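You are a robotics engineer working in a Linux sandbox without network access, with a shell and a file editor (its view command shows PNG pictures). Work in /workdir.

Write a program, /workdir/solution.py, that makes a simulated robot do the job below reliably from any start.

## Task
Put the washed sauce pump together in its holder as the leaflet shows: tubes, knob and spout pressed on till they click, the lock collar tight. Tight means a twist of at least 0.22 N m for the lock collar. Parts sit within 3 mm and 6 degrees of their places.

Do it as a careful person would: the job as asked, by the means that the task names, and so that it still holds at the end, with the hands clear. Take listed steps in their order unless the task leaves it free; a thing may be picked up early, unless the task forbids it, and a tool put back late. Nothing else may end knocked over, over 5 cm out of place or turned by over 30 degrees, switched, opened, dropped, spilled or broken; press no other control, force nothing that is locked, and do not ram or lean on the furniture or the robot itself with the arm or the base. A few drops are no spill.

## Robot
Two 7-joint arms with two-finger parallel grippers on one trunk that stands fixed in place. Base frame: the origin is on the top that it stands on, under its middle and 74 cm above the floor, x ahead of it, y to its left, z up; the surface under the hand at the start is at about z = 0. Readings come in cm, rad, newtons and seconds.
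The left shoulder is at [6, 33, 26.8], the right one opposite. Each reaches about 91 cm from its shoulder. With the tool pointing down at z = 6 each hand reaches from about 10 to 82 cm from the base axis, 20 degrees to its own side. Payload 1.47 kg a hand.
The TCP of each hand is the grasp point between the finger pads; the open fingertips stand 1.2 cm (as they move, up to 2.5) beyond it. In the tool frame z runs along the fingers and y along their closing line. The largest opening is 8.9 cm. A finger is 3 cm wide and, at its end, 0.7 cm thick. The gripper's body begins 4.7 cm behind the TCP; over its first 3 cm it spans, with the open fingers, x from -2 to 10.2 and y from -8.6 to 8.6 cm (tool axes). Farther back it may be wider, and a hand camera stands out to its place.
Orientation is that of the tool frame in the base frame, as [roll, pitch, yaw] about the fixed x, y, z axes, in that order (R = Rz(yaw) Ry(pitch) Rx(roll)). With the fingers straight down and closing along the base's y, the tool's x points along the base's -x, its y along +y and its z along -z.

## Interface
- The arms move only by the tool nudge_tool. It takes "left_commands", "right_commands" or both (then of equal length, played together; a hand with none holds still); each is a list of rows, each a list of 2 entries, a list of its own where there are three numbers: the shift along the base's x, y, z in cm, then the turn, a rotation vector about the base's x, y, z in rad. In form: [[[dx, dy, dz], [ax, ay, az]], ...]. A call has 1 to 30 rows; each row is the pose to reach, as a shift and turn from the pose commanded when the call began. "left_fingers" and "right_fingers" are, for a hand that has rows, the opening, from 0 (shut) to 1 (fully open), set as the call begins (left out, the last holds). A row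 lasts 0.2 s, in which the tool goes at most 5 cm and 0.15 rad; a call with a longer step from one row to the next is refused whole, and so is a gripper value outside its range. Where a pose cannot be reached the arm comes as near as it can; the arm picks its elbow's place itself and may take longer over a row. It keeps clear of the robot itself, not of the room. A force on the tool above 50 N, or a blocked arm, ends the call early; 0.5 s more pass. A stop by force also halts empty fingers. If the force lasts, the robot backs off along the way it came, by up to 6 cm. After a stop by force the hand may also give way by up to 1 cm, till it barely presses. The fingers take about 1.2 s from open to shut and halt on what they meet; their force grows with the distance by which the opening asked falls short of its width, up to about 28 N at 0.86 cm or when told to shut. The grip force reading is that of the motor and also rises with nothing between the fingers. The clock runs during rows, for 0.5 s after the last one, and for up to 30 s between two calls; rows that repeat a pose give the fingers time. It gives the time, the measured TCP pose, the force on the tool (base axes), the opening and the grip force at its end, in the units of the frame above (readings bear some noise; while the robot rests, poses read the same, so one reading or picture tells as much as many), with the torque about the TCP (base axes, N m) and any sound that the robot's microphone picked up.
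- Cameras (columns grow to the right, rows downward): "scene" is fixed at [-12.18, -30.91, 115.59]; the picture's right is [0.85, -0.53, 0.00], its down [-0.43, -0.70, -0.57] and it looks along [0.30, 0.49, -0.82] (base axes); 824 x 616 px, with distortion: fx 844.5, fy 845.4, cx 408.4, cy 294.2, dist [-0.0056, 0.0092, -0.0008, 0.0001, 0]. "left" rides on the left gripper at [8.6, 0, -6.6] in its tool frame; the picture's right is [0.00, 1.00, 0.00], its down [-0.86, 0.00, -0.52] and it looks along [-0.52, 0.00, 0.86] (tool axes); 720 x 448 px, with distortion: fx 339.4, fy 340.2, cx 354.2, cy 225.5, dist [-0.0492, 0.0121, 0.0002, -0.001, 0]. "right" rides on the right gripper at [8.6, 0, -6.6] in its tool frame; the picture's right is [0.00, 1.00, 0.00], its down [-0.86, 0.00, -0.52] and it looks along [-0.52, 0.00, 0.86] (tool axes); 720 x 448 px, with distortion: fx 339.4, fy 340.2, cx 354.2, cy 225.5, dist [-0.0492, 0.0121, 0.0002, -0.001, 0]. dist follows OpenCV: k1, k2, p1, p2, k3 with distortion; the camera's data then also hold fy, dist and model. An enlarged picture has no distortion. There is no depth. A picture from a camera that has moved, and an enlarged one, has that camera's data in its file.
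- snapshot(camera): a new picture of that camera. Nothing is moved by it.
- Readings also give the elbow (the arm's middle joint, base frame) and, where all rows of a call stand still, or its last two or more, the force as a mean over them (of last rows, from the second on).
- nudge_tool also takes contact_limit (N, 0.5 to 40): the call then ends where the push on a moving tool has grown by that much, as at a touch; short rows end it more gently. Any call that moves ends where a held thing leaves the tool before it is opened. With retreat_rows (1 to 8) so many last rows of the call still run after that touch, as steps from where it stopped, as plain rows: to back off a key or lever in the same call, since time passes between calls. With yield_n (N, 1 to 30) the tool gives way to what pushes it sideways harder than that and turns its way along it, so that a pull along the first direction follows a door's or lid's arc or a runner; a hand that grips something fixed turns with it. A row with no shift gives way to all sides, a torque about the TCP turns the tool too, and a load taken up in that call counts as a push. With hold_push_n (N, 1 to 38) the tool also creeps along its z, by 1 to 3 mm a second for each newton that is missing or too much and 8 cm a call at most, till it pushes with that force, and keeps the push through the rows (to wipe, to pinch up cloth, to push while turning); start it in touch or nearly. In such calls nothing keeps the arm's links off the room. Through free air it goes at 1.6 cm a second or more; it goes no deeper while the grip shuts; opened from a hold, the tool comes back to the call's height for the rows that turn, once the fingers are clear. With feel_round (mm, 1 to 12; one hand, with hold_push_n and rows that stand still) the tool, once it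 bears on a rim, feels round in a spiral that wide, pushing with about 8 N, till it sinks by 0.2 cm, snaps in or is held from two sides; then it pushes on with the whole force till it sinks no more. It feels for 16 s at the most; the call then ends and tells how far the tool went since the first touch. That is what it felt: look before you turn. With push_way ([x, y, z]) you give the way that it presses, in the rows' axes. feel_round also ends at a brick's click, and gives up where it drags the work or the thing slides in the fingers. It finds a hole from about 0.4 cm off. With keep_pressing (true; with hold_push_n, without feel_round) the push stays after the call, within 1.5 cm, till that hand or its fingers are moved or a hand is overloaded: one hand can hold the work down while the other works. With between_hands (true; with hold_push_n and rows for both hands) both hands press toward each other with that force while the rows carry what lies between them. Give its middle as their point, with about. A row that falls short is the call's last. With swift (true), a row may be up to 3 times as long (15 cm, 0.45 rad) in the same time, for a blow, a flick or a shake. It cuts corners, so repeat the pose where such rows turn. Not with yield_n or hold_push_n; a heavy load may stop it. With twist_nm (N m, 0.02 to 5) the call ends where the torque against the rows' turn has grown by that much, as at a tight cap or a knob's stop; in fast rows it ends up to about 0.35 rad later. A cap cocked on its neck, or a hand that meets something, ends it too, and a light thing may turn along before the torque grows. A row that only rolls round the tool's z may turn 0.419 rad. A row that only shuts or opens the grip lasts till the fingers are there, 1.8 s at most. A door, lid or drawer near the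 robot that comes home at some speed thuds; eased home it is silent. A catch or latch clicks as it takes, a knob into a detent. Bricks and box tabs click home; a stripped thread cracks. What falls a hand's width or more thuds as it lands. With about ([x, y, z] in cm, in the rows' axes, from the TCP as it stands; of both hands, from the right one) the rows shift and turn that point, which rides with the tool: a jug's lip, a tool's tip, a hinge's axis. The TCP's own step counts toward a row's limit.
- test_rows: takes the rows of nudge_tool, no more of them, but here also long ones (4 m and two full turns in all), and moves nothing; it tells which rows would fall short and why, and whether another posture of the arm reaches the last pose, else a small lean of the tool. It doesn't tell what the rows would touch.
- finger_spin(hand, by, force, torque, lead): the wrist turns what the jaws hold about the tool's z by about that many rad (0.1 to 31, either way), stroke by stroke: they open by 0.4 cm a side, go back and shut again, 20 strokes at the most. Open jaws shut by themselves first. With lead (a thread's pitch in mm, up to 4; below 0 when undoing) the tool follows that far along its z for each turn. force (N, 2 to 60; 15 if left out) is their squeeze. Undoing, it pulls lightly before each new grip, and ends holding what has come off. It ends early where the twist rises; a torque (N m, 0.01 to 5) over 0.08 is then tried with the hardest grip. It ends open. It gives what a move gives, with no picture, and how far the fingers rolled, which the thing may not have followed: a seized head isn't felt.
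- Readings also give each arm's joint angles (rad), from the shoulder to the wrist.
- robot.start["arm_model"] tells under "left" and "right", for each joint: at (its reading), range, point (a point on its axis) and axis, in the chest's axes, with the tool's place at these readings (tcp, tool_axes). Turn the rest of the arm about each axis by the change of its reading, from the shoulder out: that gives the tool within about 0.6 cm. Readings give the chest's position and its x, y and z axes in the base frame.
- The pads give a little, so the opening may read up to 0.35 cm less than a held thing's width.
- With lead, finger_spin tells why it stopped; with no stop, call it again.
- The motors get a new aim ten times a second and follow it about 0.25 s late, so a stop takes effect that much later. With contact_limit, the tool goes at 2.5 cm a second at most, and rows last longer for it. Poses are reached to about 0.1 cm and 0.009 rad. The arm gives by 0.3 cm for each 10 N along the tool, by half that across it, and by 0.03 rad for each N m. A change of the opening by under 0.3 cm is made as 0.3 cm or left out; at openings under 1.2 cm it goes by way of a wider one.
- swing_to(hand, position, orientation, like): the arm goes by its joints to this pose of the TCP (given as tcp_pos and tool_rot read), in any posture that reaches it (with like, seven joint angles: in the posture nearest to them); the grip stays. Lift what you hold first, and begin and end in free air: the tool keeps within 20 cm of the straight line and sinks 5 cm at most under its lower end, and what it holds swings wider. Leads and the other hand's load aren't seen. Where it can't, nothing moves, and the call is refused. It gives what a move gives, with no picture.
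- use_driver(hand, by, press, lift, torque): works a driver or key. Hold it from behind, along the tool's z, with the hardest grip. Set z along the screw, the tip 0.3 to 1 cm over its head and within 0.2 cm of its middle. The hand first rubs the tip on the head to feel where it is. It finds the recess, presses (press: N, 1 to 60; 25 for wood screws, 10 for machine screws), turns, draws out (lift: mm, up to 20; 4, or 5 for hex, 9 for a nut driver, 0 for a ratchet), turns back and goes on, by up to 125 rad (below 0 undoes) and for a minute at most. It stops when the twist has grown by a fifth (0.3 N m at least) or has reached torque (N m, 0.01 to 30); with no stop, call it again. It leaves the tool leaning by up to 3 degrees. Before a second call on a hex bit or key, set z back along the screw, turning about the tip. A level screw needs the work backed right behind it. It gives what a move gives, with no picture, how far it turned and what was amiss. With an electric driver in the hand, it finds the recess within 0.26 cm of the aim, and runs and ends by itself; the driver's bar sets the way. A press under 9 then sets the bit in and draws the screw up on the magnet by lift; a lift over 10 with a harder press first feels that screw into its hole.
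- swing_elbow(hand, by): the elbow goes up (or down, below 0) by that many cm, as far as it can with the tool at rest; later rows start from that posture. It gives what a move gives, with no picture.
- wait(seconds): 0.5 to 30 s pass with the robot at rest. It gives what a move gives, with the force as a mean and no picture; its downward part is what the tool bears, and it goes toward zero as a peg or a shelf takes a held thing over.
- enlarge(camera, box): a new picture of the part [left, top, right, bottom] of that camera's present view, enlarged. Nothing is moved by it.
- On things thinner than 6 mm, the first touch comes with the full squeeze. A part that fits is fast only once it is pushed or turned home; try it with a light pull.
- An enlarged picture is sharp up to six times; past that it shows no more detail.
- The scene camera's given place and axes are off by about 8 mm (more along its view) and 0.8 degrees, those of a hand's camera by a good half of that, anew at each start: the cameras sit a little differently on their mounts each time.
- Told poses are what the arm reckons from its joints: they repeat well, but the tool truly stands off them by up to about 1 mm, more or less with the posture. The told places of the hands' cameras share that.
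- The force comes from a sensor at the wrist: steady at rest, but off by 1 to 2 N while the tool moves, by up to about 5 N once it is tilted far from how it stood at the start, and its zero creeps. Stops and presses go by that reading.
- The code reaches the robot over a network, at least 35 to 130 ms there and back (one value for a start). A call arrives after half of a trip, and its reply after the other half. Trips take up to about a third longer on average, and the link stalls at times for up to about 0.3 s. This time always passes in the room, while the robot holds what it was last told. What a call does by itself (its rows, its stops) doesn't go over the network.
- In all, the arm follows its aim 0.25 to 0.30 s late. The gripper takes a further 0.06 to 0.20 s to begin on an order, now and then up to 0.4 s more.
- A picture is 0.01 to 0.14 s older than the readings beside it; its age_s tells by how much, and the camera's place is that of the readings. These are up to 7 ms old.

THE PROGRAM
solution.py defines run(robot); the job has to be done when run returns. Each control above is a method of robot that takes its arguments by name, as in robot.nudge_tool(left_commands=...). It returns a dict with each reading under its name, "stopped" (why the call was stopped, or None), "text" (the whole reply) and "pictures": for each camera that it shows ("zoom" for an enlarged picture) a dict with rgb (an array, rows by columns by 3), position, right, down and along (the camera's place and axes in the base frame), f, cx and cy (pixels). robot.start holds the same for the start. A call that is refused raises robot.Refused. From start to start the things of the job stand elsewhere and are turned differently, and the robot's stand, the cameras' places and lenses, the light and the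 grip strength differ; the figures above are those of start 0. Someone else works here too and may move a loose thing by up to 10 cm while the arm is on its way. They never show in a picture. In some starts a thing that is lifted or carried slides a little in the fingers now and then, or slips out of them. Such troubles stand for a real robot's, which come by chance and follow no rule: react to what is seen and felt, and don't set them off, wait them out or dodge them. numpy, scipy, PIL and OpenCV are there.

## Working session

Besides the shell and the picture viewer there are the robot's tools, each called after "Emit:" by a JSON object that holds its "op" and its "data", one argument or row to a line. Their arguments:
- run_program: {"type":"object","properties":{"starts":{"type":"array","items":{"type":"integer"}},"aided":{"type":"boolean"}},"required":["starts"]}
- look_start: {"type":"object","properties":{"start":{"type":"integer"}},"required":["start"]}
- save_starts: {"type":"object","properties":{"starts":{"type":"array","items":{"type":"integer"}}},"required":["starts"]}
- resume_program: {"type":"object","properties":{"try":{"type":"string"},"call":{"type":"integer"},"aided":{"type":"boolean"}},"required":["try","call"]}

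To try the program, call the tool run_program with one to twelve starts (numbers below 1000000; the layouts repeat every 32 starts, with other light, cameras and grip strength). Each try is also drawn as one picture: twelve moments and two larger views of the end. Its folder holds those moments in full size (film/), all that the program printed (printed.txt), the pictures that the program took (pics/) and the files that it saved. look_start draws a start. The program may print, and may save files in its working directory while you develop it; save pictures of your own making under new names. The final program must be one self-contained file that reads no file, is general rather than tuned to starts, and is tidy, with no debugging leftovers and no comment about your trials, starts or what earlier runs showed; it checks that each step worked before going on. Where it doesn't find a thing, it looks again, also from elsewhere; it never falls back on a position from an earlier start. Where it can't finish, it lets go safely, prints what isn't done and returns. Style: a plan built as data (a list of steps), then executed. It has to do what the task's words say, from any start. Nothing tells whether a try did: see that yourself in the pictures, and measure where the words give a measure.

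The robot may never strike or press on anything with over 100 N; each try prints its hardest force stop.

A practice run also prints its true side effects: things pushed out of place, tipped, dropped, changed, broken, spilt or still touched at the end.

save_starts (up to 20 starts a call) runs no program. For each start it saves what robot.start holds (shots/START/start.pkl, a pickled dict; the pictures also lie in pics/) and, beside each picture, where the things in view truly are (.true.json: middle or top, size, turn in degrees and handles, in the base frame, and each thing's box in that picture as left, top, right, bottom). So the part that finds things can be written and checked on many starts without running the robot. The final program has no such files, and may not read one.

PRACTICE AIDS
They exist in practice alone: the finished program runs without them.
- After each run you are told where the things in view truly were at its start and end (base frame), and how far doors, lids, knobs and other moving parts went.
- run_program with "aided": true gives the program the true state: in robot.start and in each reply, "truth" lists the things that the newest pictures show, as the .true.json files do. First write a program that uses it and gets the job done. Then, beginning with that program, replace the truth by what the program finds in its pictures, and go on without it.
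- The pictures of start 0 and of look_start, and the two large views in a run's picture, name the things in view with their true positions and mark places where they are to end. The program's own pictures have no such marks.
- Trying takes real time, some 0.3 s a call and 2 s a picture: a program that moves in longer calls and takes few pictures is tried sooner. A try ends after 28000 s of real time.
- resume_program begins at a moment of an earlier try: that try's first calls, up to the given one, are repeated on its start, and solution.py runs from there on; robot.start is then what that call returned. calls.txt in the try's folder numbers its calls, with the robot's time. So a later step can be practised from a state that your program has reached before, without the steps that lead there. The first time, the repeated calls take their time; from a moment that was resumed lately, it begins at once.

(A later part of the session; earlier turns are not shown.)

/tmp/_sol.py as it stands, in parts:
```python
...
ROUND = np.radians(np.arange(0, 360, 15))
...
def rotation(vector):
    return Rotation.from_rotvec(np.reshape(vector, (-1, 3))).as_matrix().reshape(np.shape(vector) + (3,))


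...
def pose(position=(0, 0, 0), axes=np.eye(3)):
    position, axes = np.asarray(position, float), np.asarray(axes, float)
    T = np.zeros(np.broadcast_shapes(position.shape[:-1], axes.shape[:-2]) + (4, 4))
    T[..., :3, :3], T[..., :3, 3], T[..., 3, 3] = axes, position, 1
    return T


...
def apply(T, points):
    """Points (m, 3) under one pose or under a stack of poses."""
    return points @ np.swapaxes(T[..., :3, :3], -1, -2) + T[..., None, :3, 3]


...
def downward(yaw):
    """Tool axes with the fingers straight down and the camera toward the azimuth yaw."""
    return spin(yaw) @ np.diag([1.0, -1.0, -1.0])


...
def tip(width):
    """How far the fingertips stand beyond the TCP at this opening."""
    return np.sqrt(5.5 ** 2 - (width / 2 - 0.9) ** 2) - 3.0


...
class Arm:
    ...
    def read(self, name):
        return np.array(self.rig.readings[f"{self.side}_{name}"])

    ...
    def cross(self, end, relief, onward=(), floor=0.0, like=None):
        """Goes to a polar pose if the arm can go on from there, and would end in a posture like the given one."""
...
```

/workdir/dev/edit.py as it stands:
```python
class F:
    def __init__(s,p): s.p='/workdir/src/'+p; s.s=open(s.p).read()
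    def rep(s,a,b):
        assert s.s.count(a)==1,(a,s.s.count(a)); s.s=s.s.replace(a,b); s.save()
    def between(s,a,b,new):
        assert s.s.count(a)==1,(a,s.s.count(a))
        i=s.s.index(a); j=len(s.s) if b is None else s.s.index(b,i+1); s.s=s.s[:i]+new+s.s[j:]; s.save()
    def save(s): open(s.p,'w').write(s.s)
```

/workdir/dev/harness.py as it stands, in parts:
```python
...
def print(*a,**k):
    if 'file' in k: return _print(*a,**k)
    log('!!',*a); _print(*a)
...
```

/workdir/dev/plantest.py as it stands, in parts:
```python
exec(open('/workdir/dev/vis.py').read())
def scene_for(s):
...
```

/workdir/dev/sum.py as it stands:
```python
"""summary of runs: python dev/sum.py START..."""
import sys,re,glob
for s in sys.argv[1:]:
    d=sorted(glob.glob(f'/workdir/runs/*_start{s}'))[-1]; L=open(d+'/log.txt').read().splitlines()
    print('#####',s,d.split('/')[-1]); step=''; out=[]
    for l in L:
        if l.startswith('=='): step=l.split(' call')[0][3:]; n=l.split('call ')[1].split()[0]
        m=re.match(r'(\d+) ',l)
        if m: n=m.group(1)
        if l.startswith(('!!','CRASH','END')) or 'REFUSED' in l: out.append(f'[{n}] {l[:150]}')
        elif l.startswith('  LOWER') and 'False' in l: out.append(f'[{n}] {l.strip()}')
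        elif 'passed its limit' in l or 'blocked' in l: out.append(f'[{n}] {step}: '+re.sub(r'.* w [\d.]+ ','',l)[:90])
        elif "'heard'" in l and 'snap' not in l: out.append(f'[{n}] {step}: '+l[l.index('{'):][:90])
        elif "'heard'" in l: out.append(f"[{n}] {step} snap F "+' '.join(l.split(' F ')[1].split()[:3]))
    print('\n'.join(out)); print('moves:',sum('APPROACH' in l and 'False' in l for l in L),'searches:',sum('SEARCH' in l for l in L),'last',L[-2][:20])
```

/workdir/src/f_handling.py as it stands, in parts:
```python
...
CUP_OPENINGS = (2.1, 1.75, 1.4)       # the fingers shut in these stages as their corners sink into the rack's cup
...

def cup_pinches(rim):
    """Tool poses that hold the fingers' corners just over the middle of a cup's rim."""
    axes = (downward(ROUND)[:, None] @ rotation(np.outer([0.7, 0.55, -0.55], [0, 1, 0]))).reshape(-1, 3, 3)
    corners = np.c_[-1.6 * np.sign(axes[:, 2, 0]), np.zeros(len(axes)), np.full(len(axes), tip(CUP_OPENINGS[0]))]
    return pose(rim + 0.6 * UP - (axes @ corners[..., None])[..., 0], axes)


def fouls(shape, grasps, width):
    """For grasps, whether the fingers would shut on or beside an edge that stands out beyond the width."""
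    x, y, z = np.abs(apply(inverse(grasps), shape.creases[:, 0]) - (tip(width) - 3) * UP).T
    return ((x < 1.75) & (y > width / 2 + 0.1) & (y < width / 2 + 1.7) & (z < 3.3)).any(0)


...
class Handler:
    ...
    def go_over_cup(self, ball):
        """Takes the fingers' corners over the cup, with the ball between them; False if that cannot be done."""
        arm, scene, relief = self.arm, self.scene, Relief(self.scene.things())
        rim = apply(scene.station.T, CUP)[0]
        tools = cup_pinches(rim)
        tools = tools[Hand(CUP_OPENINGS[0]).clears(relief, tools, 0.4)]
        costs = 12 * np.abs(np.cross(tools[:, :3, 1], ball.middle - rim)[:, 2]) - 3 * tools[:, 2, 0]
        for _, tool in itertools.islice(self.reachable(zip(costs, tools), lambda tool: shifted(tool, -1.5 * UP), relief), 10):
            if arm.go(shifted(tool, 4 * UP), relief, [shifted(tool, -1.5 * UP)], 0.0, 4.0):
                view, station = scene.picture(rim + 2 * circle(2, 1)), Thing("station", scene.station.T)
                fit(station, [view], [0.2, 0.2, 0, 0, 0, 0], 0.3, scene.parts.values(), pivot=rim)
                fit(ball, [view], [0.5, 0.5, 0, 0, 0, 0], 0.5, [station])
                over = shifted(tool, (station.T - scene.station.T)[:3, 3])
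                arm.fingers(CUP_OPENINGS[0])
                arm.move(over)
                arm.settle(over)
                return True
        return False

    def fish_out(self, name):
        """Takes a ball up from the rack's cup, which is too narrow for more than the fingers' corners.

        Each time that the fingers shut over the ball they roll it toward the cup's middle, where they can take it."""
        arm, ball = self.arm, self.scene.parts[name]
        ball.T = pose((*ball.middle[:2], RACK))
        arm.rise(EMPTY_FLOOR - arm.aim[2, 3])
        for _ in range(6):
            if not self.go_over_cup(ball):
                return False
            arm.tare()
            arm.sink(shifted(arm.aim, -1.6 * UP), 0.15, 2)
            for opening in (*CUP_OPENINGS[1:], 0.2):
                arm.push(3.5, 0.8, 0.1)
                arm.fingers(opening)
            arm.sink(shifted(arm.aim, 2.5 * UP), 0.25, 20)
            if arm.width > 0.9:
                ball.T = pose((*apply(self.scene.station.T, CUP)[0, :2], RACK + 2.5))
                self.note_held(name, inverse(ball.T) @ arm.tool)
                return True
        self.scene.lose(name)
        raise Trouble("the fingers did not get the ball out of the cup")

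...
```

```bash
cd /workdir; d=$(ls -d runs/* | tail -1); grep -E "==|fit|!!|CRASH|Error|fingers=0.02|touch|shown|LOWER|RIM" $d/log.txt | cut -c1-150 | head -70
```

```text
== clear_foot the foot call 1 cpu 1
== drop_in ball 1 call 1 cpu 1
  fit ball q 0.79 moved [-0.04 -0.06 -0.09] [ 0.  -0.1  0. ] at [37.94  2.69  0.56] lean 0.1 err [ 0.14 -0.11 -0.14] tilt 0
  fit ball q 0.78 moved [0.05 0.01 0.  ] [0. 0. 0.] at [38.    2.7   0.65] lean 0.0 err [ 0.2  -0.1  -0.05] tilt 0
  shown ball 0.74 sight 1.00 views 1
  fit ball q 0.80 moved [-0.26 -0.11  0.  ] [-0.   0.   0.1] at [38.    2.55  0.63] lean 0.0 err [ 0.2  -0.15 -0.07] tilt 5
  fit ball q 0.81 moved [ 0.    0.01 -0.  ] [ 0. -0. -0.] at [30.23  3.15  7.7 ] lean 0.1 err [ 0.03 -0.05  0.  ] tilt 5
  fit foot q 0.78 moved [-0.12 -0.02 -0.  ] [-0.  -0.1  0. ] at [30.06  1.4   2.25] lean 0.1 err [ 0.06 -0.1  -0.05] tilt 0
  LOWER ball 1 True height 1.37 held [30.05  3.37] trim [0.02 0.02 0.  ]
  fit ball q 0.70 moved [ 0.02 -0.04 -0.  ] [-0.  0. -0.] at [30.08  3.37  3.3 ] lean 0.0 err [ 0.08 -0.13 -0.  ] tilt 83
  shown ball 0.67 sight 0.50 views 1
== drop_in ball 2 call 26 cpu 2
  fit station q 0.75 moved [ 0.04 -0.06 -0.  ] [0. 0. 0.] at [35.23 11.59  1.15] lean 0.0
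  fit ball q 0.80 moved [-0.01 -0.05  0.  ] [0. 0. 0.] at [36.61 18.1   1.45] lean 0.0 err [ 0.21 -0.1  -0.05] tilt 0
35 t101 nul 11 limit=2 p 36.84 17.31 5.18 r -3.142 -0.55 0.26 F -0.4 0.1 0.7 M -0.01 0.01 0.01 w 2.12 row 7: touch 
41 t108 nul 1 fingers=0.02 p 36.81 17.37 4.93 r -3.141 -0.546 0.259 F 0.2 0.3 3.5 M 0.0 -0.02 0.01 w 0.08  
  fit station q 0.75 moved [ 0.04 -0.08 -0.  ] [0. 0. 0.] at [35.23 11.56  1.15] lean 0.0
  fit ball q 0.80 moved [-0.01 -0.34  0.  ] [0. 0. 0.] at [36.6  17.76  1.45] lean 0.0 err [ 0.2  -0.14 -0.05] tilt 25
50 t119 nul 11 limit=2 p 36.77 17.36 5.15 r 3.141 -0.554 0.263 F -0.3 0.0 0.8 M 0.0 -0.01 0.02 w 2.08 row 7: touch 
55 t125 nul 1 fingers=0.02 p 36.71 17.44 4.94 r -3.141 -0.552 0.26 F 0.0 -0.1 1.5 M 0.02 0.0 0.02 w 0.16  
  fit station q 0.74 moved [ 0.03 -0.07 -0.  ] [0. 0. 0.] at [35.22 11.58  1.15] lean 0.0
  fit ball q 0.80 moved [ 0.04 -0.22  0.  ] [0. 0. 0.] at [36.63 17.53  1.45] lean 0.0 err [ 0.13 -0.17 -0.05] tilt 45
64 t136 nul 11 limit=2 p 36.71 17.36 5.14 r 3.142 -0.545 0.258 F -0.7 0.0 0.8 M -0.03 -0.03 0.0 w 2.04 row 7: touch 
73 t148 nul 1 fingers=0.02 p 36.88 17.29 4.79 r 3.136 -0.551 0.264 F 2.1 0.5 8.3 M 0.0 -0.1 0.0 w 0.0  
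  fit station q 0.77 moved [ 0.04 -0.07 -0.  ] [0. 0. 0.] at [35.22 11.57  1.15] lean 0.0
  fit ball q 0.82 moved [-0.06 -0.38  0.  ] [0. 0. 0.] at [36.58 17.16  1.45] lean 0.0 err [ 0.18 -0.14 -0.05] tilt 72
82 t157 nul 11 limit=2 p 36.39 17.11 5.1 r 3.14 -0.702 0.524 F -0.8 -0.2 1.3 M 0.0 -0.03 0.0 w 2.08 row 7: touch 
86 t162 nul 1 fingers=0.02 p 36.37 17.18 5.02 r -3.141 -0.698 0.527 F -0.3 -0.1 0.3 M 0.0 -0.02 0.01 w 0.16  
  fit station q 0.78 moved [-0.07 -0.04 -0.  ] [0. 0. 0.] at [35.12 11.6   1.15] lean 0.0
  fit ball q 0.81 moved [-0.1   0.06  0.  ] [0. 0. 0.] at [36.48 17.21  1.45] lean 0.0 err [ 0.08 -0.09 -0.05] tilt 72
98 t179 nul 11 limit=2 p 36.55 17.75 5.12 r 3.14 -0.702 -1.307 F -0.6 0.3 1.3 M -0.03 -0.01 0.0 w 2.04 row 7: touch 
110 t194 nul 1 fingers=0.02 p 36.46 17.8 4.27 r 3.136 -0.697 -1.304 F -2.1 0.8 6.0 M 0.0 0.04 0.0 w 1.2  
  fit ball q 0.76 moved [ 0.01  0.04 -0.1 ] [-0.1  0.1  0.2] at [ 25.9  -18.11   2.05] lean 0.3 err [ 0.   -0.11  0.05] tilt 85
118 t211 nul 10 limit=2.5 p 25.14 -19.23 3.22 r -3.14 0.0 -2.185 F 0.3 -0.3 0.6 M 0.01 0.03 0.0 w 1.2 row 8: touch 
  fit ball q 0.80 moved [ 0.11 -0.03 -0.08] [-0.  0. -0.] at [ 26.03 -18.06   0.57] lean 0.1 err [ 0.13  0.04 -0.13] tilt 85
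  fit ball q 0.78 moved [-0.03 -0.05  0.  ] [ 0.  0. -0.] at [ 26.   -18.1    0.65] lean 0.0 err [ 0.1  -0.   -0.05] tilt 85
  shown ball 0.83 sight 1.00 views 1
  fit ball q 0.80 moved [ 0.03 -0.12 -0.11] [ 0. -0.  0.] at [ 26.02 -18.23   0.54] lean 0.0 err [ 0.12 -0.13 -0.16] tilt 85
  fit ball q 0.79 moved [ 0. -0.  0.] [ 0. -0. -0.] at [ 26.09 -18.23   0.65] lean 0.1 err [ 0.19 -0.13 -0.05] tilt 85
  fit ball q 0.79 moved [-0.  0.  0.] [ 0.  0. -0.] at [ 26.09 -18.23   0.65] lean 0.0 err [ 0.19 -0.13 -0.05] tilt 85
  shown ball 0.77 sight 1.00 views 1
  fit ball q 0.78 moved [-0.3  -0.04  0.  ] [-0.   0.   0.1] at [ 26.07 -18.32   0.62] lean 0.3 err [ 0.17 -0.12 -0.08] tilt 87
  fit ball q 0.79 moved [0.   0.01 0.02] [ 0. -0. -0.] at [30.05 -1.7   7.74] lean 0.2 err [ 0.05 -0.1   0.04] tilt 87
  fit foot q 0.83 moved [-0.01  0.   -0.  ] [ 0. -0. -0.] at [30.05  1.41  2.25] lean 0.1 err [ 0.05 -0.09 -0.05] tilt 0
  LOWER ball 2 True height 1.40 held [30.02 -1.61] trim [ 0.03 -0.04  0.  ]
  fit ball q 0.69 moved [ 0.02 -0.18 -0.  ] [ 0.  0. -0.] at [30.07 -1.77  3.3 ] lean 0.0 err [ 0.07 -0.17 -0.  ] tilt 126
  shown ball 0.71 sight 0.46 views 1
!! left ['cover', 'barrel', 'plunger', 'spring', 'tube', 'collar', 'ring 1', 'ring 2', 'knob', 'spout', 'barrel', 'tube', 'spring', 'plunger', 'cover'
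```

```bash
cd /workdir; cat > /tmp/e.py <<'EOF'
import sys,re; sys.path.insert(0,'/workdir/dev')
from edit import F
f=F('f_handling.py')
f.between('''def cup_pinches(''','''def fouls(''','''def cup_pinches(rim):
    """Tool poses that hold the fingers' corners just over a cup's rim, where they can sink deepest into it."""
    pitches = np.array([0.7, 0.55, -0.55])
    corners = np.c_[-1.5 * np.sign(pitches), 0 * pitches, 0 * pitches + tip(CUP_OPENINGS[0])]
    aside = np.c_[-0.8 * np.sign(pitches) * np.cos(2 * pitches), 0 * pitches, 0 * pitches - 0.6]
    tools = pose(aside, rotation(np.outer(pitches, [0, 1, 0]))) @ pose(-corners)
    return (pose(rim, downward(ROUND))[:, None] @ tools).reshape(-1, 4, 4)


''')
f.rep("costs = 12 * np.abs(np.cross(tools[:, :3, 1], ball.middle - rim)[:, 2]) - 3 * tools[:, 2, 0]","costs = 10 * np.abs(np.cross(tools[:, :3, 1], ball.middle - rim)[:, 2]).clip(0.15) - 5 * tools[:, 2, 0]")
f.rep('''        for _ in range(6):
            if not self.go_over_cup''','''        for _ in range(8):
            if not self.go_over_cup''')
EOF
python /tmp/e.py; bash dev/build.sh; cat > /tmp/t.py <<'EOF'
__n=__name__; __name__='x'; exec(open('/workdir/dev/plantest.py').read())
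T=cup_pinches(np.array([0,0,2.3]))
for t in T[:3]: print(t[:3,3],t[:3,2],apply(t,np.array([(-1.5,0,tip(2.1)),(1.5,0,tip(2.1))])))
EOF
python /tmp/t.py
```

```text
[-0.6   0.    5.78] [ 0.64  0.   -0.76] [[-0.14  0.    2.9 ]
 [ 2.16  0.    4.83]]
[-0.39  0.    5.81] [ 0.52  0.   -0.85] [[-0.36  0.    2.9 ]
 [ 2.19  0.    4.47]]
[0.39 0.   5.81] [-0.52  0.   -0.85] [[-2.19  0.    4.47]
 [ 0.36  0.    2.9 ]]
```

Emit:
{"op": "run_program", "data": {
  "starts": [184,185,186,187,220,189,190,191],
  "aided": true
}}

```text
start 184: the program ran to its end; ended at 854 s after 570 calls; force stops 1, the hardest at 50 N; side effects: none; picture: runs/030_start184/film.png
truly, at the start (base frame, cm): valve ball middle [43.7, 34.9, 0.7], turned -91.0 degrees; valve ball middle [38.8, 19.9, 1.5], turned 12.0 degrees; return spring middle [24.2, 34.1, 2.3], turned 11.0 degrees; plunger middle [34.5, -10.2, 5.0], turned 71.0 degrees; pump cover middle [14.6, 10.1, 0.4], turned 63.0 degrees; portion ring middle [44.3, 9.7, 0.6], turned 166.0 degrees; portion ring middle [46.0, -16.8, 0.6], turned 7.0 degrees; pump barrel middle [42.2, 3.2, 2.8], turned -80.0 degrees; outlet tube middle [44.5, 17.5, 6.8], turned -90.0 degrees; lock collar middle [33.1, -17.1, 0.9], turned 86.0 degrees; red knob middle [38.8, -27.2, 1.5], turned -17.0 degrees; swivel spout middle [17.0, -6.5, 1.6], turned 54.0 degrees; sauce pump leaflet middle [59.6, 1.0, 13.3], turned -89.0 degrees; valve foot middle [30.0, 1.5, 2.3], turned -90.0 degrees; grey wash jet middle [45.0, -41.5, 1.8], turned -90.0 degrees; brass rinse nozzle middle [40.0, -41.5, 1.8], turned -90.0 degrees
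truly, at the end (base frame, cm): plunger middle [30.0, 3.4, 13.6], turned 71.0 degrees; pump cover middle [29.9, 1.4, 10.9], turned -91.0 degrees; portion ring middle [30.0, 3.4, 14.8], turned 152.0 degrees; portion ring middle [30.0, 3.4, 13.6], turned 63.0 degrees; pump barrel middle [30.0, 3.5, 7.6], turned -178.0 degrees; outlet tube middle [30.0, -1.5, 8.6], turned 120.0 degrees; lock collar middle [30.0, 3.5, 12.2], turned 78.0 degrees; red knob middle [30.0, 3.4, 18.9], turned -107.0 degrees; swivel spout middle [30.0, -4.3, 14.8], turned -89.0 degrees; valve foot middle [30.0, 1.5, 2.3], turned -91.0 degrees; sauce pump leaflet middle [59.6, 1.0, 13.3], turned -89.0 degrees; wide wash arm middle [23.5, -70.5, 1.2], turned -90.0 degrees
the pump is put together

start 185: the program ran to its end; ended at 1004 s after 669 calls; force stops 0; side effects: none; picture: runs/030_start185/film.png
truly, at the start (base frame, cm): valve ball middle [52.9, 28.3, 0.7], turned 35.0 degrees; valve ball middle [29.8, 25.4, 1.5], turned 9.0 degrees; return spring middle [43.0, 2.8, 2.6], turned -124.0 degrees; plunger middle [39.6, 10.4, 4.3], turned 60.0 degrees; pump cover middle [33.8, -14.1, 0.4], turned 13.0 degrees; portion ring middle [16.9, -1.7, 0.6], turned -132.0 degrees; portion ring middle [44.6, -10.9, 0.6], turned -6.0 degrees; pump barrel middle [37.5, 10.0, 2.0], turned 74.0 degrees; outlet tube middle [44.5, 17.5, 6.8], turned -90.0 degrees; lock collar middle [20.7, -20.3, 0.9], turned -130.0 degrees; red knob middle [20.1, -10.9, 1.5], turned 130.0 degrees; swivel spout middle [16.6, 4.5, 1.6], turned -174.0 degrees; sauce pump leaflet middle [61.2, 1.4, 13.3], turned -91.0 degrees; valve foot middle [30.0, 1.5, 2.3], turned -90.0 degrees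; grey wash jet middle [35.0, -41.5, 1.8], turned -90.0 degrees; brass rinse nozzle middle [40.0, -41.5, 1.8], turned -90.0 degrees
truly, at the end (base frame, cm): plunger middle [30.1, 3.4, 13.6], turned -67.0 degrees; pump cover middle [30.0, 1.4, 10.9], turned -92.0 degrees; portion ring middle [30.1, 3.5, 13.6], turned -131.0 degrees; portion ring middle [30.1, 3.5, 14.8], turned 42.0 degrees; pump barrel middle [30.1, 3.5, 7.6], turned -77.0 degrees; outlet tube middle [30.0, -1.6, 8.6], turned 179.0 degrees; lock collar middle [30.1, 3.5, 12.2], turned 114.0 degrees; red knob middle [30.1, 3.5, 18.9], turned 131.0 degrees; swivel spout middle [30.0, -4.3, 14.8], turned -91.0 degrees; valve foot middle [30.0, 1.4, 2.3], turned -91.0 degrees; sauce pump leaflet middle [61.2, 1.4, 13.3], turned -91.0 degrees; wide wash arm middle [23.5, -70.5, 1.2], turned -90.0 degrees
the pump is put together

start 186: the program ran to its end; ended at 1053 s after 706 calls; force stops 1, the hardest at 50 N; side effects: none; picture: runs/030_start186/film.png
truly, at the start (base frame, cm): valve ball middle [29.9, 18.3, 1.5], turned -77.0 degrees; valve ball middle [39.9, 22.4, 1.5], turned -44.0 degrees; return spring middle [33.9, 22.8, 3.1], turned 101.0 degrees; plunger middle [12.9, -3.0, 5.0], turned -61.0 degrees; pump cover middle [41.7, 7.8, 1.3], turned -169.0 degrees; portion ring middle [22.6, 7.9, 0.6], turned -57.0 degrees; portion ring middle [24.8, -18.2, 0.6], turned -82.0 degrees; pump barrel middle [15.4, 12.2, 2.1], turned -155.0 degrees; outlet tube middle [44.5, 17.5, 6.8], turned -90.0 degrees; lock collar middle [23.8, -29.1, 0.9], turned -77.0 degrees; red knob middle [35.1, -24.5, 1.5], turned -17.0 degrees; swivel spout middle [34.5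, -15.2, 1.6], turned -70.0 degrees; sauce pump leaflet middle [61.4, 1.5, 13.3], turned -90.0 degrees; brass rinse nozzle middle [40.0, -41.5, 1.8], turned -90.0 degrees; grey wash jet middle [35.0, -41.5, 1.8], turned -90.0 degrees; grey wash jet middle [45.0, -41.5, 1.8], turned -90.0 degrees
truly, at the end (base frame, cm): plunger middle [30.1, 3.4, 13.6], turned -108.0 degrees; pump cover middle [30.0, 1.4, 10.9], turned -92.0 degrees; portion ring middle [30.1, 3.5, 13.6], turned -120.0 degrees; portion ring middle [30.1, 3.5, 14.8], turned -81.0 degrees; pump barrel middle [30.1, 3.5, 7.6], turned 26.0 degrees; outlet tube middle [30.0, -1.6, 8.6], turned 89.0 degrees; lock collar middle [30.1, 3.5, 12.2], turned -83.0 degrees; red knob middle [30.1, 3.4, 18.9], turned 165.0 degrees; swivel spout middle [30.0, -4.3, 14.8], turned -90.0 degrees; valve foot middle [30.0, 1.4, 2.3], turned -91.0 degrees; sauce pump leaflet middle [61.4, 1.5, 13.3], turned -90.0 degrees; wide wash arm middle [23.5, -70.5, 1.2], turned -90.0 degrees
lay ready (barrel): the barrel is not where it was
lay ready (barrel): the left arm was stopped: out of reach
the pump is put together

start 187: the program ran to its end; ended at 1028 s after 696 calls; force stops 0; side effects: none; picture: runs/030_start187/film.png
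truly, at the start (base frame, cm): valve ball middle [26.6, 49.7, 1.5], turned -173.0 degrees; valve ball middle [37.9, 50.5, 1.5], turned -45.0 degrees; return spring middle [27.4, 64.8, 2.3], turned 33.0 degrees; plunger middle [30.8, 51.3, 5.8], turned -107.0 degrees; pump cover middle [29.1, 15.3, 0.4], turned -66.0 degrees; portion ring middle [7.2, 11.6, 0.6], turned 164.0 degrees; portion ring middle [27.7, 4.4, 0.6], turned -23.0 degrees; outlet tube middle [44.5, 47.5, 6.8], turned -90.0 degrees; lock collar middle [43.7, 14.9, 0.9], turned -164.0 degrees; red knob middle [18.3, 16.4, 1.5], turned 104.0 degrees; swivel spout middle [34.2, -0.6, 1.6], turned -179.0 degrees; brass rinse nozzle middle [40.0, -11.5, 1.8], turned -90.0 degrees; grey wash jet middle [35.0, -11.5, 1.8], turned -90.0 degrees; grey wash jet middle [45.0, -11.5, 1.8], turned -90.0 degrees; brass rinse nozzle middle [30.0, -11.5, 1.8], turned -90.0 degrees; grey wash jet middle [40.0, -16.5, 1.8], turned -90.0 degrees
truly, at the end (base frame, cm): plunger middle [30.2, 33.5, 13.6], turned 74.0 degrees; pump cover middle [30.1, 31.5, 10.9], turned -93.0 degrees; portion ring middle [30.2, 33.6, 13.6], turned -94.0 degrees; portion ring middle [30.2, 33.5, 14.8], turned 156.0 degrees; pump barrel middle [30.1, 33.5, 7.6], turned 72.0 degrees; outlet tube middle [30.1, 28.5, 8.6], turned 14.0 degrees; lock collar middle [30.1, 33.5, 12.2], turned -81.0 degrees; red knob middle [30.2, 33.5, 18.9], turned 89.0 degrees; swivel spout middle [30.1, 25.7, 14.8], turned -90.0 degrees; valve foot middle [30.1, 31.5, 2.3], turned -90.0 degrees; sauce pump leaflet middle [59.7, 32.7, 13.3], turned -92.0 degrees
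the pump is put together

start 220: the program ran to its end; ended at 950 s after 645 calls; force stops 0; side effects: none; picture: runs/030_start220/film.png
truly, at the start (base frame, cm): valve ball middle [37.8, 2.8, 0.7], turned -73.0 degrees; valve ball middle [36.4, 18.2, 1.5], turned 89.0 degrees; return spring middle [22.1, 34.1, 2.3], turned -28.0 degrees; plunger middle [31.2, -10.2, 5.0], turned 176.0 degrees; pump cover middle [15.9, 6.0, 0.4], turned -43.0 degrees; portion ring middle [48.0, 10.1, 0.6], turned 159.0 degrees; pump barrel middle [17.4, 20.5, 2.1], turned 96.0 degrees; outlet tube middle [44.5, 17.5, 6.8], turned -90.0 degrees; lock collar middle [47.4, -19.1, 0.9], turned 7.0 degrees; red knob middle [33.7, -32.6, 1.5], turned -129.0 degrees; swivel spout middle [40.7, -11.1, 1.6], turned -180.0 degrees; valve foot middle [30.0, 1.5, 2.3], turned -90.0 degrees; sauce pump leaflet middle [61.4, 1.5, 13.3], turned -90.0 degrees; grey wash jet middle [35.0, -41.5, 1.8], turned -90.0 degrees; brass rinse nozzle middle [40.0, -41.5, 1.8], turned -90.0 degrees; brass rinse nozzle middle [30.0, -41.5, 1.8], turned -90.0 degrees
truly, at the end (base frame, cm): plunger middle [30.2, 3.5, 13.6], turned 176.0 degrees; pump cover middle [30.1, 1.5, 10.9], turned -92.0 degrees; portion ring middle [30.2, 3.5, 13.6], turned 18.0 degrees; portion ring middle [30.2, 3.5, 14.8], turned -140.0 degrees; pump barrel middle [30.1, 3.5, 7.6], turned -3.0 degrees; outlet tube middle [30.1, -1.5, 8.6], turned 90.0 degrees; lock collar middle [30.1, 3.5, 12.2], turned 91.0 degrees; red knob middle [30.2, 3.5, 18.9], turned -127.0 degrees; swivel spout middle [30.0, -4.3, 14.8], turned -92.0 degrees; valve foot middle [30.1, 1.5, 2.3], turned -90.0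 degrees; sauce pump leaflet middle [61.4, 1.5, 13.3], turned -90.0 degrees; wide wash arm middle [23.5, -70.5, 1.2], turned -90.0 degrees
the pump is put together

start 189: the program ran to its end; ended at 1251 s after 866 calls; force stops 0; side effects: none; picture: runs/030_start189/film.png
truly, at the start (base frame, cm): valve ball middle [18.8, 40.3, 0.7], turned 34.0 degrees; valve ball middle [39.1, 52.5, 1.5], turned -60.0 degrees; return spring middle [47.5, 39.2, 2.3], turned 27.0 degrees; plunger middle [33.8, 51.0, 5.8], turned -72.0 degrees; pump cover middle [34.6, 15.5, 1.6], turned 128.0 degrees; portion ring middle [34.0, 14.5, 0.6], turned -77.0 degrees; portion ring middle [25.7, 6.6, 0.6], turned 6.0 degrees; pump barrel middle [17.4, 56.1, 2.0], turned -121.0 degrees; outlet tube middle [44.5, 47.5, 6.8], turned -90.0 degrees; lock collar middle [46.6, 30.8, 0.9], turned -96.0 degrees; swivel spout middle [33.0, 40.3, 1.6], turned 4.0 degrees; brass rinse nozzle middle [40.0, -11.5, 1.8], turned -90.0 degrees; grey wash jet middle [35.0, -11.5, 1.8], turned -90.0 degrees; grey wash jet middle [45.0, -11.5, 1.8], turned -90.0 degrees; brass rinse nozzle middle [30.0, -11.5, 1.8], turned -90.0 degrees; valve foot middle [30.0, 31.5, 2.3], turned -90.0 degrees
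truly, at the end (base frame, cm): plunger middle [30.0, 33.5, 13.6], turned -154.0 degrees; pump cover middle [29.9, 31.5, 10.9], turned -89.0 degrees; portion ring middle [30.0, 33.5, 13.6], turned -105.0 degrees; portion ring middle [30.0, 33.5, 14.8], turned -12.0 degrees; pump barrel middle [30.0, 33.5, 7.6], turned 134.0 degrees; outlet tube middle [30.0, 28.5, 8.6], turned 89.0 degrees; lock collar middle [30.0, 33.5, 12.2], turned -55.0 degrees; red knob middle [30.0, 33.5, 18.9], turned -145.0 degrees; swivel spout middle [30.0, 25.7, 14.8], turned -90.0 degrees; valve foot middle [30.0, 31.5, 2.3], turned -91.0 degrees; sauce pump leaflet middle [61.6, 33.4, 13.3], turned -90.0 degrees
lay ready (spout): the spout is not where it was
lay ready (spout): the spout left the fingers
slide on (ring 1): the ring left the fingers
the pump is put together

start 190: the program ran to its end; ended at 960 s after 678 calls; force stops 0; side effects: none; picture: runs/030_start190/film.png
truly, at the start (base frame, cm): valve ball middle [31.5, 20.4, 1.5], turned 144.0 degrees; valve ball middle [28.4, 16.7, 1.5], turned 80.0 degrees; return spring middle [30.9, 28.1, 3.1], turned -98.0 degrees; plunger middle [24.1, 14.7, 5.8], turned -100.0 degrees; pump cover middle [16.2, 7.1, 0.4], turned 14.0 degrees; portion ring middle [38.2, 3.1, 0.6], turned 52.0 degrees; portion ring middle [13.7, -21.2, 0.6], turned -173.0 degrees; pump barrel middle [24.2, 25.8, 2.8], turned 69.0 degrees; outlet tube middle [44.5, 17.5, 6.8], turned -90.0 degrees; lock collar middle [18.0, -9.6, 0.9], turned 95.0 degrees; red knob middle [39.0, -22.8, 1.5], turned -139.0 degrees; swivel spout middle [41.0, -9.1, 1.6], turned -142.0 degrees; sauce pump leaflet middle [60.3, 1.7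, 13.3], turned -90.0 degrees; valve foot middle [30.0, 1.5, 2.3], turned -90.0 degrees; grey wash jet middle [45.0, -41.5, 1.8], turned -90.0 degrees; brass rinse nozzle middle [40.0, -41.5, 1.8], turned -90.0 degrees
truly, at the end (base frame, cm): plunger middle [30.1, 3.4, 13.6], turned -57.0 degrees; pump cover middle [30.0, 1.4, 10.9], turned -92.0 degrees; portion ring middle [30.1, 3.4, 13.6], turned 146.0 degrees; portion ring middle [30.1, 3.4, 14.8], turned 80.0 degrees; pump barrel middle [30.0, 3.4, 7.6], turned -81.0 degrees; outlet tube middle [30.0, -1.6, 8.6], turned -15.0 degrees; lock collar middle [30.1, 3.5, 12.2], turned -27.0 degrees; red knob middle [30.1, 3.4, 18.9], turned 41.0 degrees; swivel spout middle [30.0, -4.3, 14.8], turned -90.0 degrees; valve foot middle [30.0, 1.4, 2.3], turned -91.0 degrees; sauce pump leaflet middle [60.3, 1.7, 13.3], turned -90.0 degrees; wide wash arm middle [23.5, -70.5, 1.2], turned -90.0 degrees
press on (barrel): the barrel left the fingers
the pump is put together

start 191: the program ran to its end; ended at 1050 s after 696 calls; force stops 0; side effects: none; picture: runs/030_start191/film.png
truly, at the start (base frame, cm): valve ball middle [38.5, 9.4, 0.7], turned -4.0 degrees; valve ball middle [49.6, -4.4, 0.7], turned 1.0 degrees; return spring middle [41.6, 26.0, 3.1], turned -127.0 degrees; plunger middle [40.3, 7.2, 2.4], turned -157.0 degrees; pump cover middle [42.1, 0.8, 1.6], turned -85.0 degrees; portion ring middle [11.4, 1.2, 0.6], turned 91.0 degrees; portion ring middle [41.2, -14.8, 0.6], turned 101.0 degrees; pump barrel middle [29.4, 23.1, 2.9], turned -114.0 degrees; outlet tube middle [44.5, 17.5, 6.8], turned -90.0 degrees; lock collar middle [14.8, -6.5, 0.9], turned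 -162.0 degrees; red knob middle [22.6, 8.3, 1.5], turned -147.0 degrees; swivel spout middle [31.5, -10.9, 1.6], turned -28.0 degrees; valve foot middle [30.0, 1.5, 2.3], turned -90.0 degrees; sauce pump leaflet middle [61.4, 1.5, 13.3], turned -90.0 degrees; grey wash jet middle [35.0, -41.5, 1.8], turned -90.0 degrees; brass rinse nozzle middle [40.0, -41.5, 1.8], turned -90.0 degrees
truly, at the end (base frame, cm): plunger middle [30.1, 3.5, 13.6], turned 142.0 degrees; pump cover middle [30.0, 1.6, 10.9], turned -90.0 degrees; portion ring middle [30.0, 3.6, 14.8], turned -178.0 degrees; portion ring middle [30.0, 3.5, 13.6], turned 12.0 degrees; pump barrel middle [30.1, 3.6, 7.6], turned 70.0 degrees; outlet tube middle [30.1, -1.4, 8.6], turned -104.0 degrees; lock collar middle [30.1, 3.6, 12.2], turned 176.0 degrees; red knob middle [30.1, 3.5, 18.9], turned 28.0 degrees; swivel spout middle [30.0, -4.2, 14.8], turned -90.0 degrees; valve foot middle [30.1, 1.6, 2.3], turned -90.0 degrees; sauce pump leaflet middle [61.4, 1.5, 13.3], turned -90.0 degrees; wide wash arm middle [23.5, -70.5, 1.2], turned -90.0 degrees
lay ready (barrel): the left arm was stopped: out of reach
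lay ready (ring 2): the fingers did not shut on the ring
the pump is put together
```

```bash
cd /workdir; cp -r src dev/src_030; python dev/sum.py 184 185 186 187 220 189 190 191 | cut -c1-170; grep -h RIM runs/030*/log.txt | cut -c1-120
```

```text
##### 184 030_start184
[215] press_on barrel: row 3: the force on the tool passed its limit at 50 N (the readings ar {'heard': 'snap'}
[248] press_on tube snap F 1.1 0.6 20.2
[518] press_on knob snap F -1.1 1.6 32.1
[561] press_on spout snap F -0.3 1.2 23.1
[570] !! the pump is put together
[570] END cpu 72
moves: 3 searches: 11 last !! the pump is put t
##### 185 030_start185
[205] press_on barrel snap F 0.8 -0.5 20.0
[250] press_on tube snap F -1.1 2.1 31.4
[429] LOWER collar False height 0.86 held [29.74  3.55] trim [-0.42  0.35  0.  ]
[605] press_on knob snap F -0.7 0.6 31.3
[660] press_on spout snap F 0.5 -0.4 30.3
[669] !! the pump is put together
[669] END cpu 72
moves: 3 searches: 11 last !! the pump is put t
##### 186 030_start186
[147] !! lay ready (barrel): the barrel is not where it was
[229] !! lay ready (barrel): the left arm was stopped: out of reach
[317] press_on barrel: row 3: the force on the tool passed its limit at 50 N (the readings ar {'heard': 'snap'}
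[353] press_on tube snap F -0.3 1.4 28.9
[633] press_on knob snap F -0.9 1.4 22.9
[697] press_on spout snap F -0.5 0.9 28.7
[706] !! the pump is put together
[706] END cpu 85
moves: 5 searches: 12 last !! the pump is put t
##### 187 030_start187
[248] press_on barrel snap F -0.5 0.4 16.1
[299] press_on tube snap F 2.0 -1.2 30.9
[624] press_on knob snap F -0.9 0.3 21.7
[687] press_on spout snap F -0.4 2.3 30.4
[696] !! the pump is put together
[696] END cpu 72
moves: 3 searches: 11 last !! the pump is put t
##### 220 030_start220
[262] press_on barrel snap F -0.3 -0.8 16.0
[308] press_on tube snap F 0.0 -0.2 28.1
[585] press_on knob snap F -0.9 0.8 31.9
[636] press_on spout snap F -0.8 1.0 17.4
[645] !! the pump is put together
[645] END cpu 74
moves: 2 searches: 11 last !! the pump is put t
##### 189 030_start189
[192] !! lay ready (spout): the spout is not where it was
[272] lay_ready spout: {'heard': 'thud', 'stopped (left hand)': 'the held thing left the tool; the commanded pose
[272] !! lay ready (spout): the spout left the fingers
[413] press_on barrel snap F 1.5 -0.7 23.7
[454] press_on tube snap F -0.9 0.7 24.6
[649] !! slide on (ring 1): the ring left the fingers
[806] press_on knob snap F -0.5 0.5 32.0
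[857] press_on spout snap F -1.1 0.1 25.1
[866] !! the pump is put together
[866] END cpu 108
moves: 7 searches: 14 last !! the pump is put t
##### 190 030_start190
[169] !! press on (barrel): the barrel left the fingers
[278] press_on barrel snap F 0.0 0.5 16.0
[318] press_on tube snap F -0.2 1.0 31.8
[626] press_on knob snap F -0.4 1.0 29.0
[669] press_on spout snap F -0.3 0.6 16.9
[678] !! the pump is put together
[678] END cpu 79
moves: 3 searches: 12 last !! the pump is put t
##### 191 030_start191
[191] !! lay ready (barrel): the left arm was stopped: out of reach
[204] !! lay ready (ring 2): the fingers did not shut on the ring
[343] press_on barrel snap F -0.2 -0.3 10.3
[378] press_on tube snap F 0.3 1.4 25.7
[634] press_on knob snap F -0.2 1.0 24.9
[687] press_on spout snap F 0.2 0.1 31.1
[696] !! the pump is put together
[696] END cpu 83
moves: 7 searches: 12 last !! the pump is put t
  RIM spring [0.73 0.68] height 8.29 held [30.05  3.45]
  RIM collar [-0.83  0.56] height 0.83 held [30.14  3.3 ]
  RIM collar [-0.82  0.57] height 0.84 held [30.01  3.38]
  RIM collar [-0.73  0.69] height 0.87 held [29.86  3.39]
  RIM collar [-0.83  0.56] height 0.86 held [29.74  3.55]
  RIM collar [-0.95  0.31] height 1.21 held [30.04  3.24]
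  RIM spout [-1.    0.07] height 1.33 held [30.07 -1.46]
  RIM barrel [-1.    0.04] height 1.30 held [30.25 33.64]
  RIM cover [-0.96  0.29] height 3.95 held [30.09 31.69]
  RIM collar [-0.77 -0.64] height 5.93 held [30.22 33.8 ]
  RIM knob [-0.95 -0.3 ] height 1.09 held [30.3  33.71]
  RIM spout [-0.97 -0.24] height 1.27 held [30.09 28.75]
  RIM knob [-0.57 -0.82] height 1.09 held [30.3   3.64]
  RIM knob [-1.  -0.1] height 1.09 held [30.18  3.43]
```

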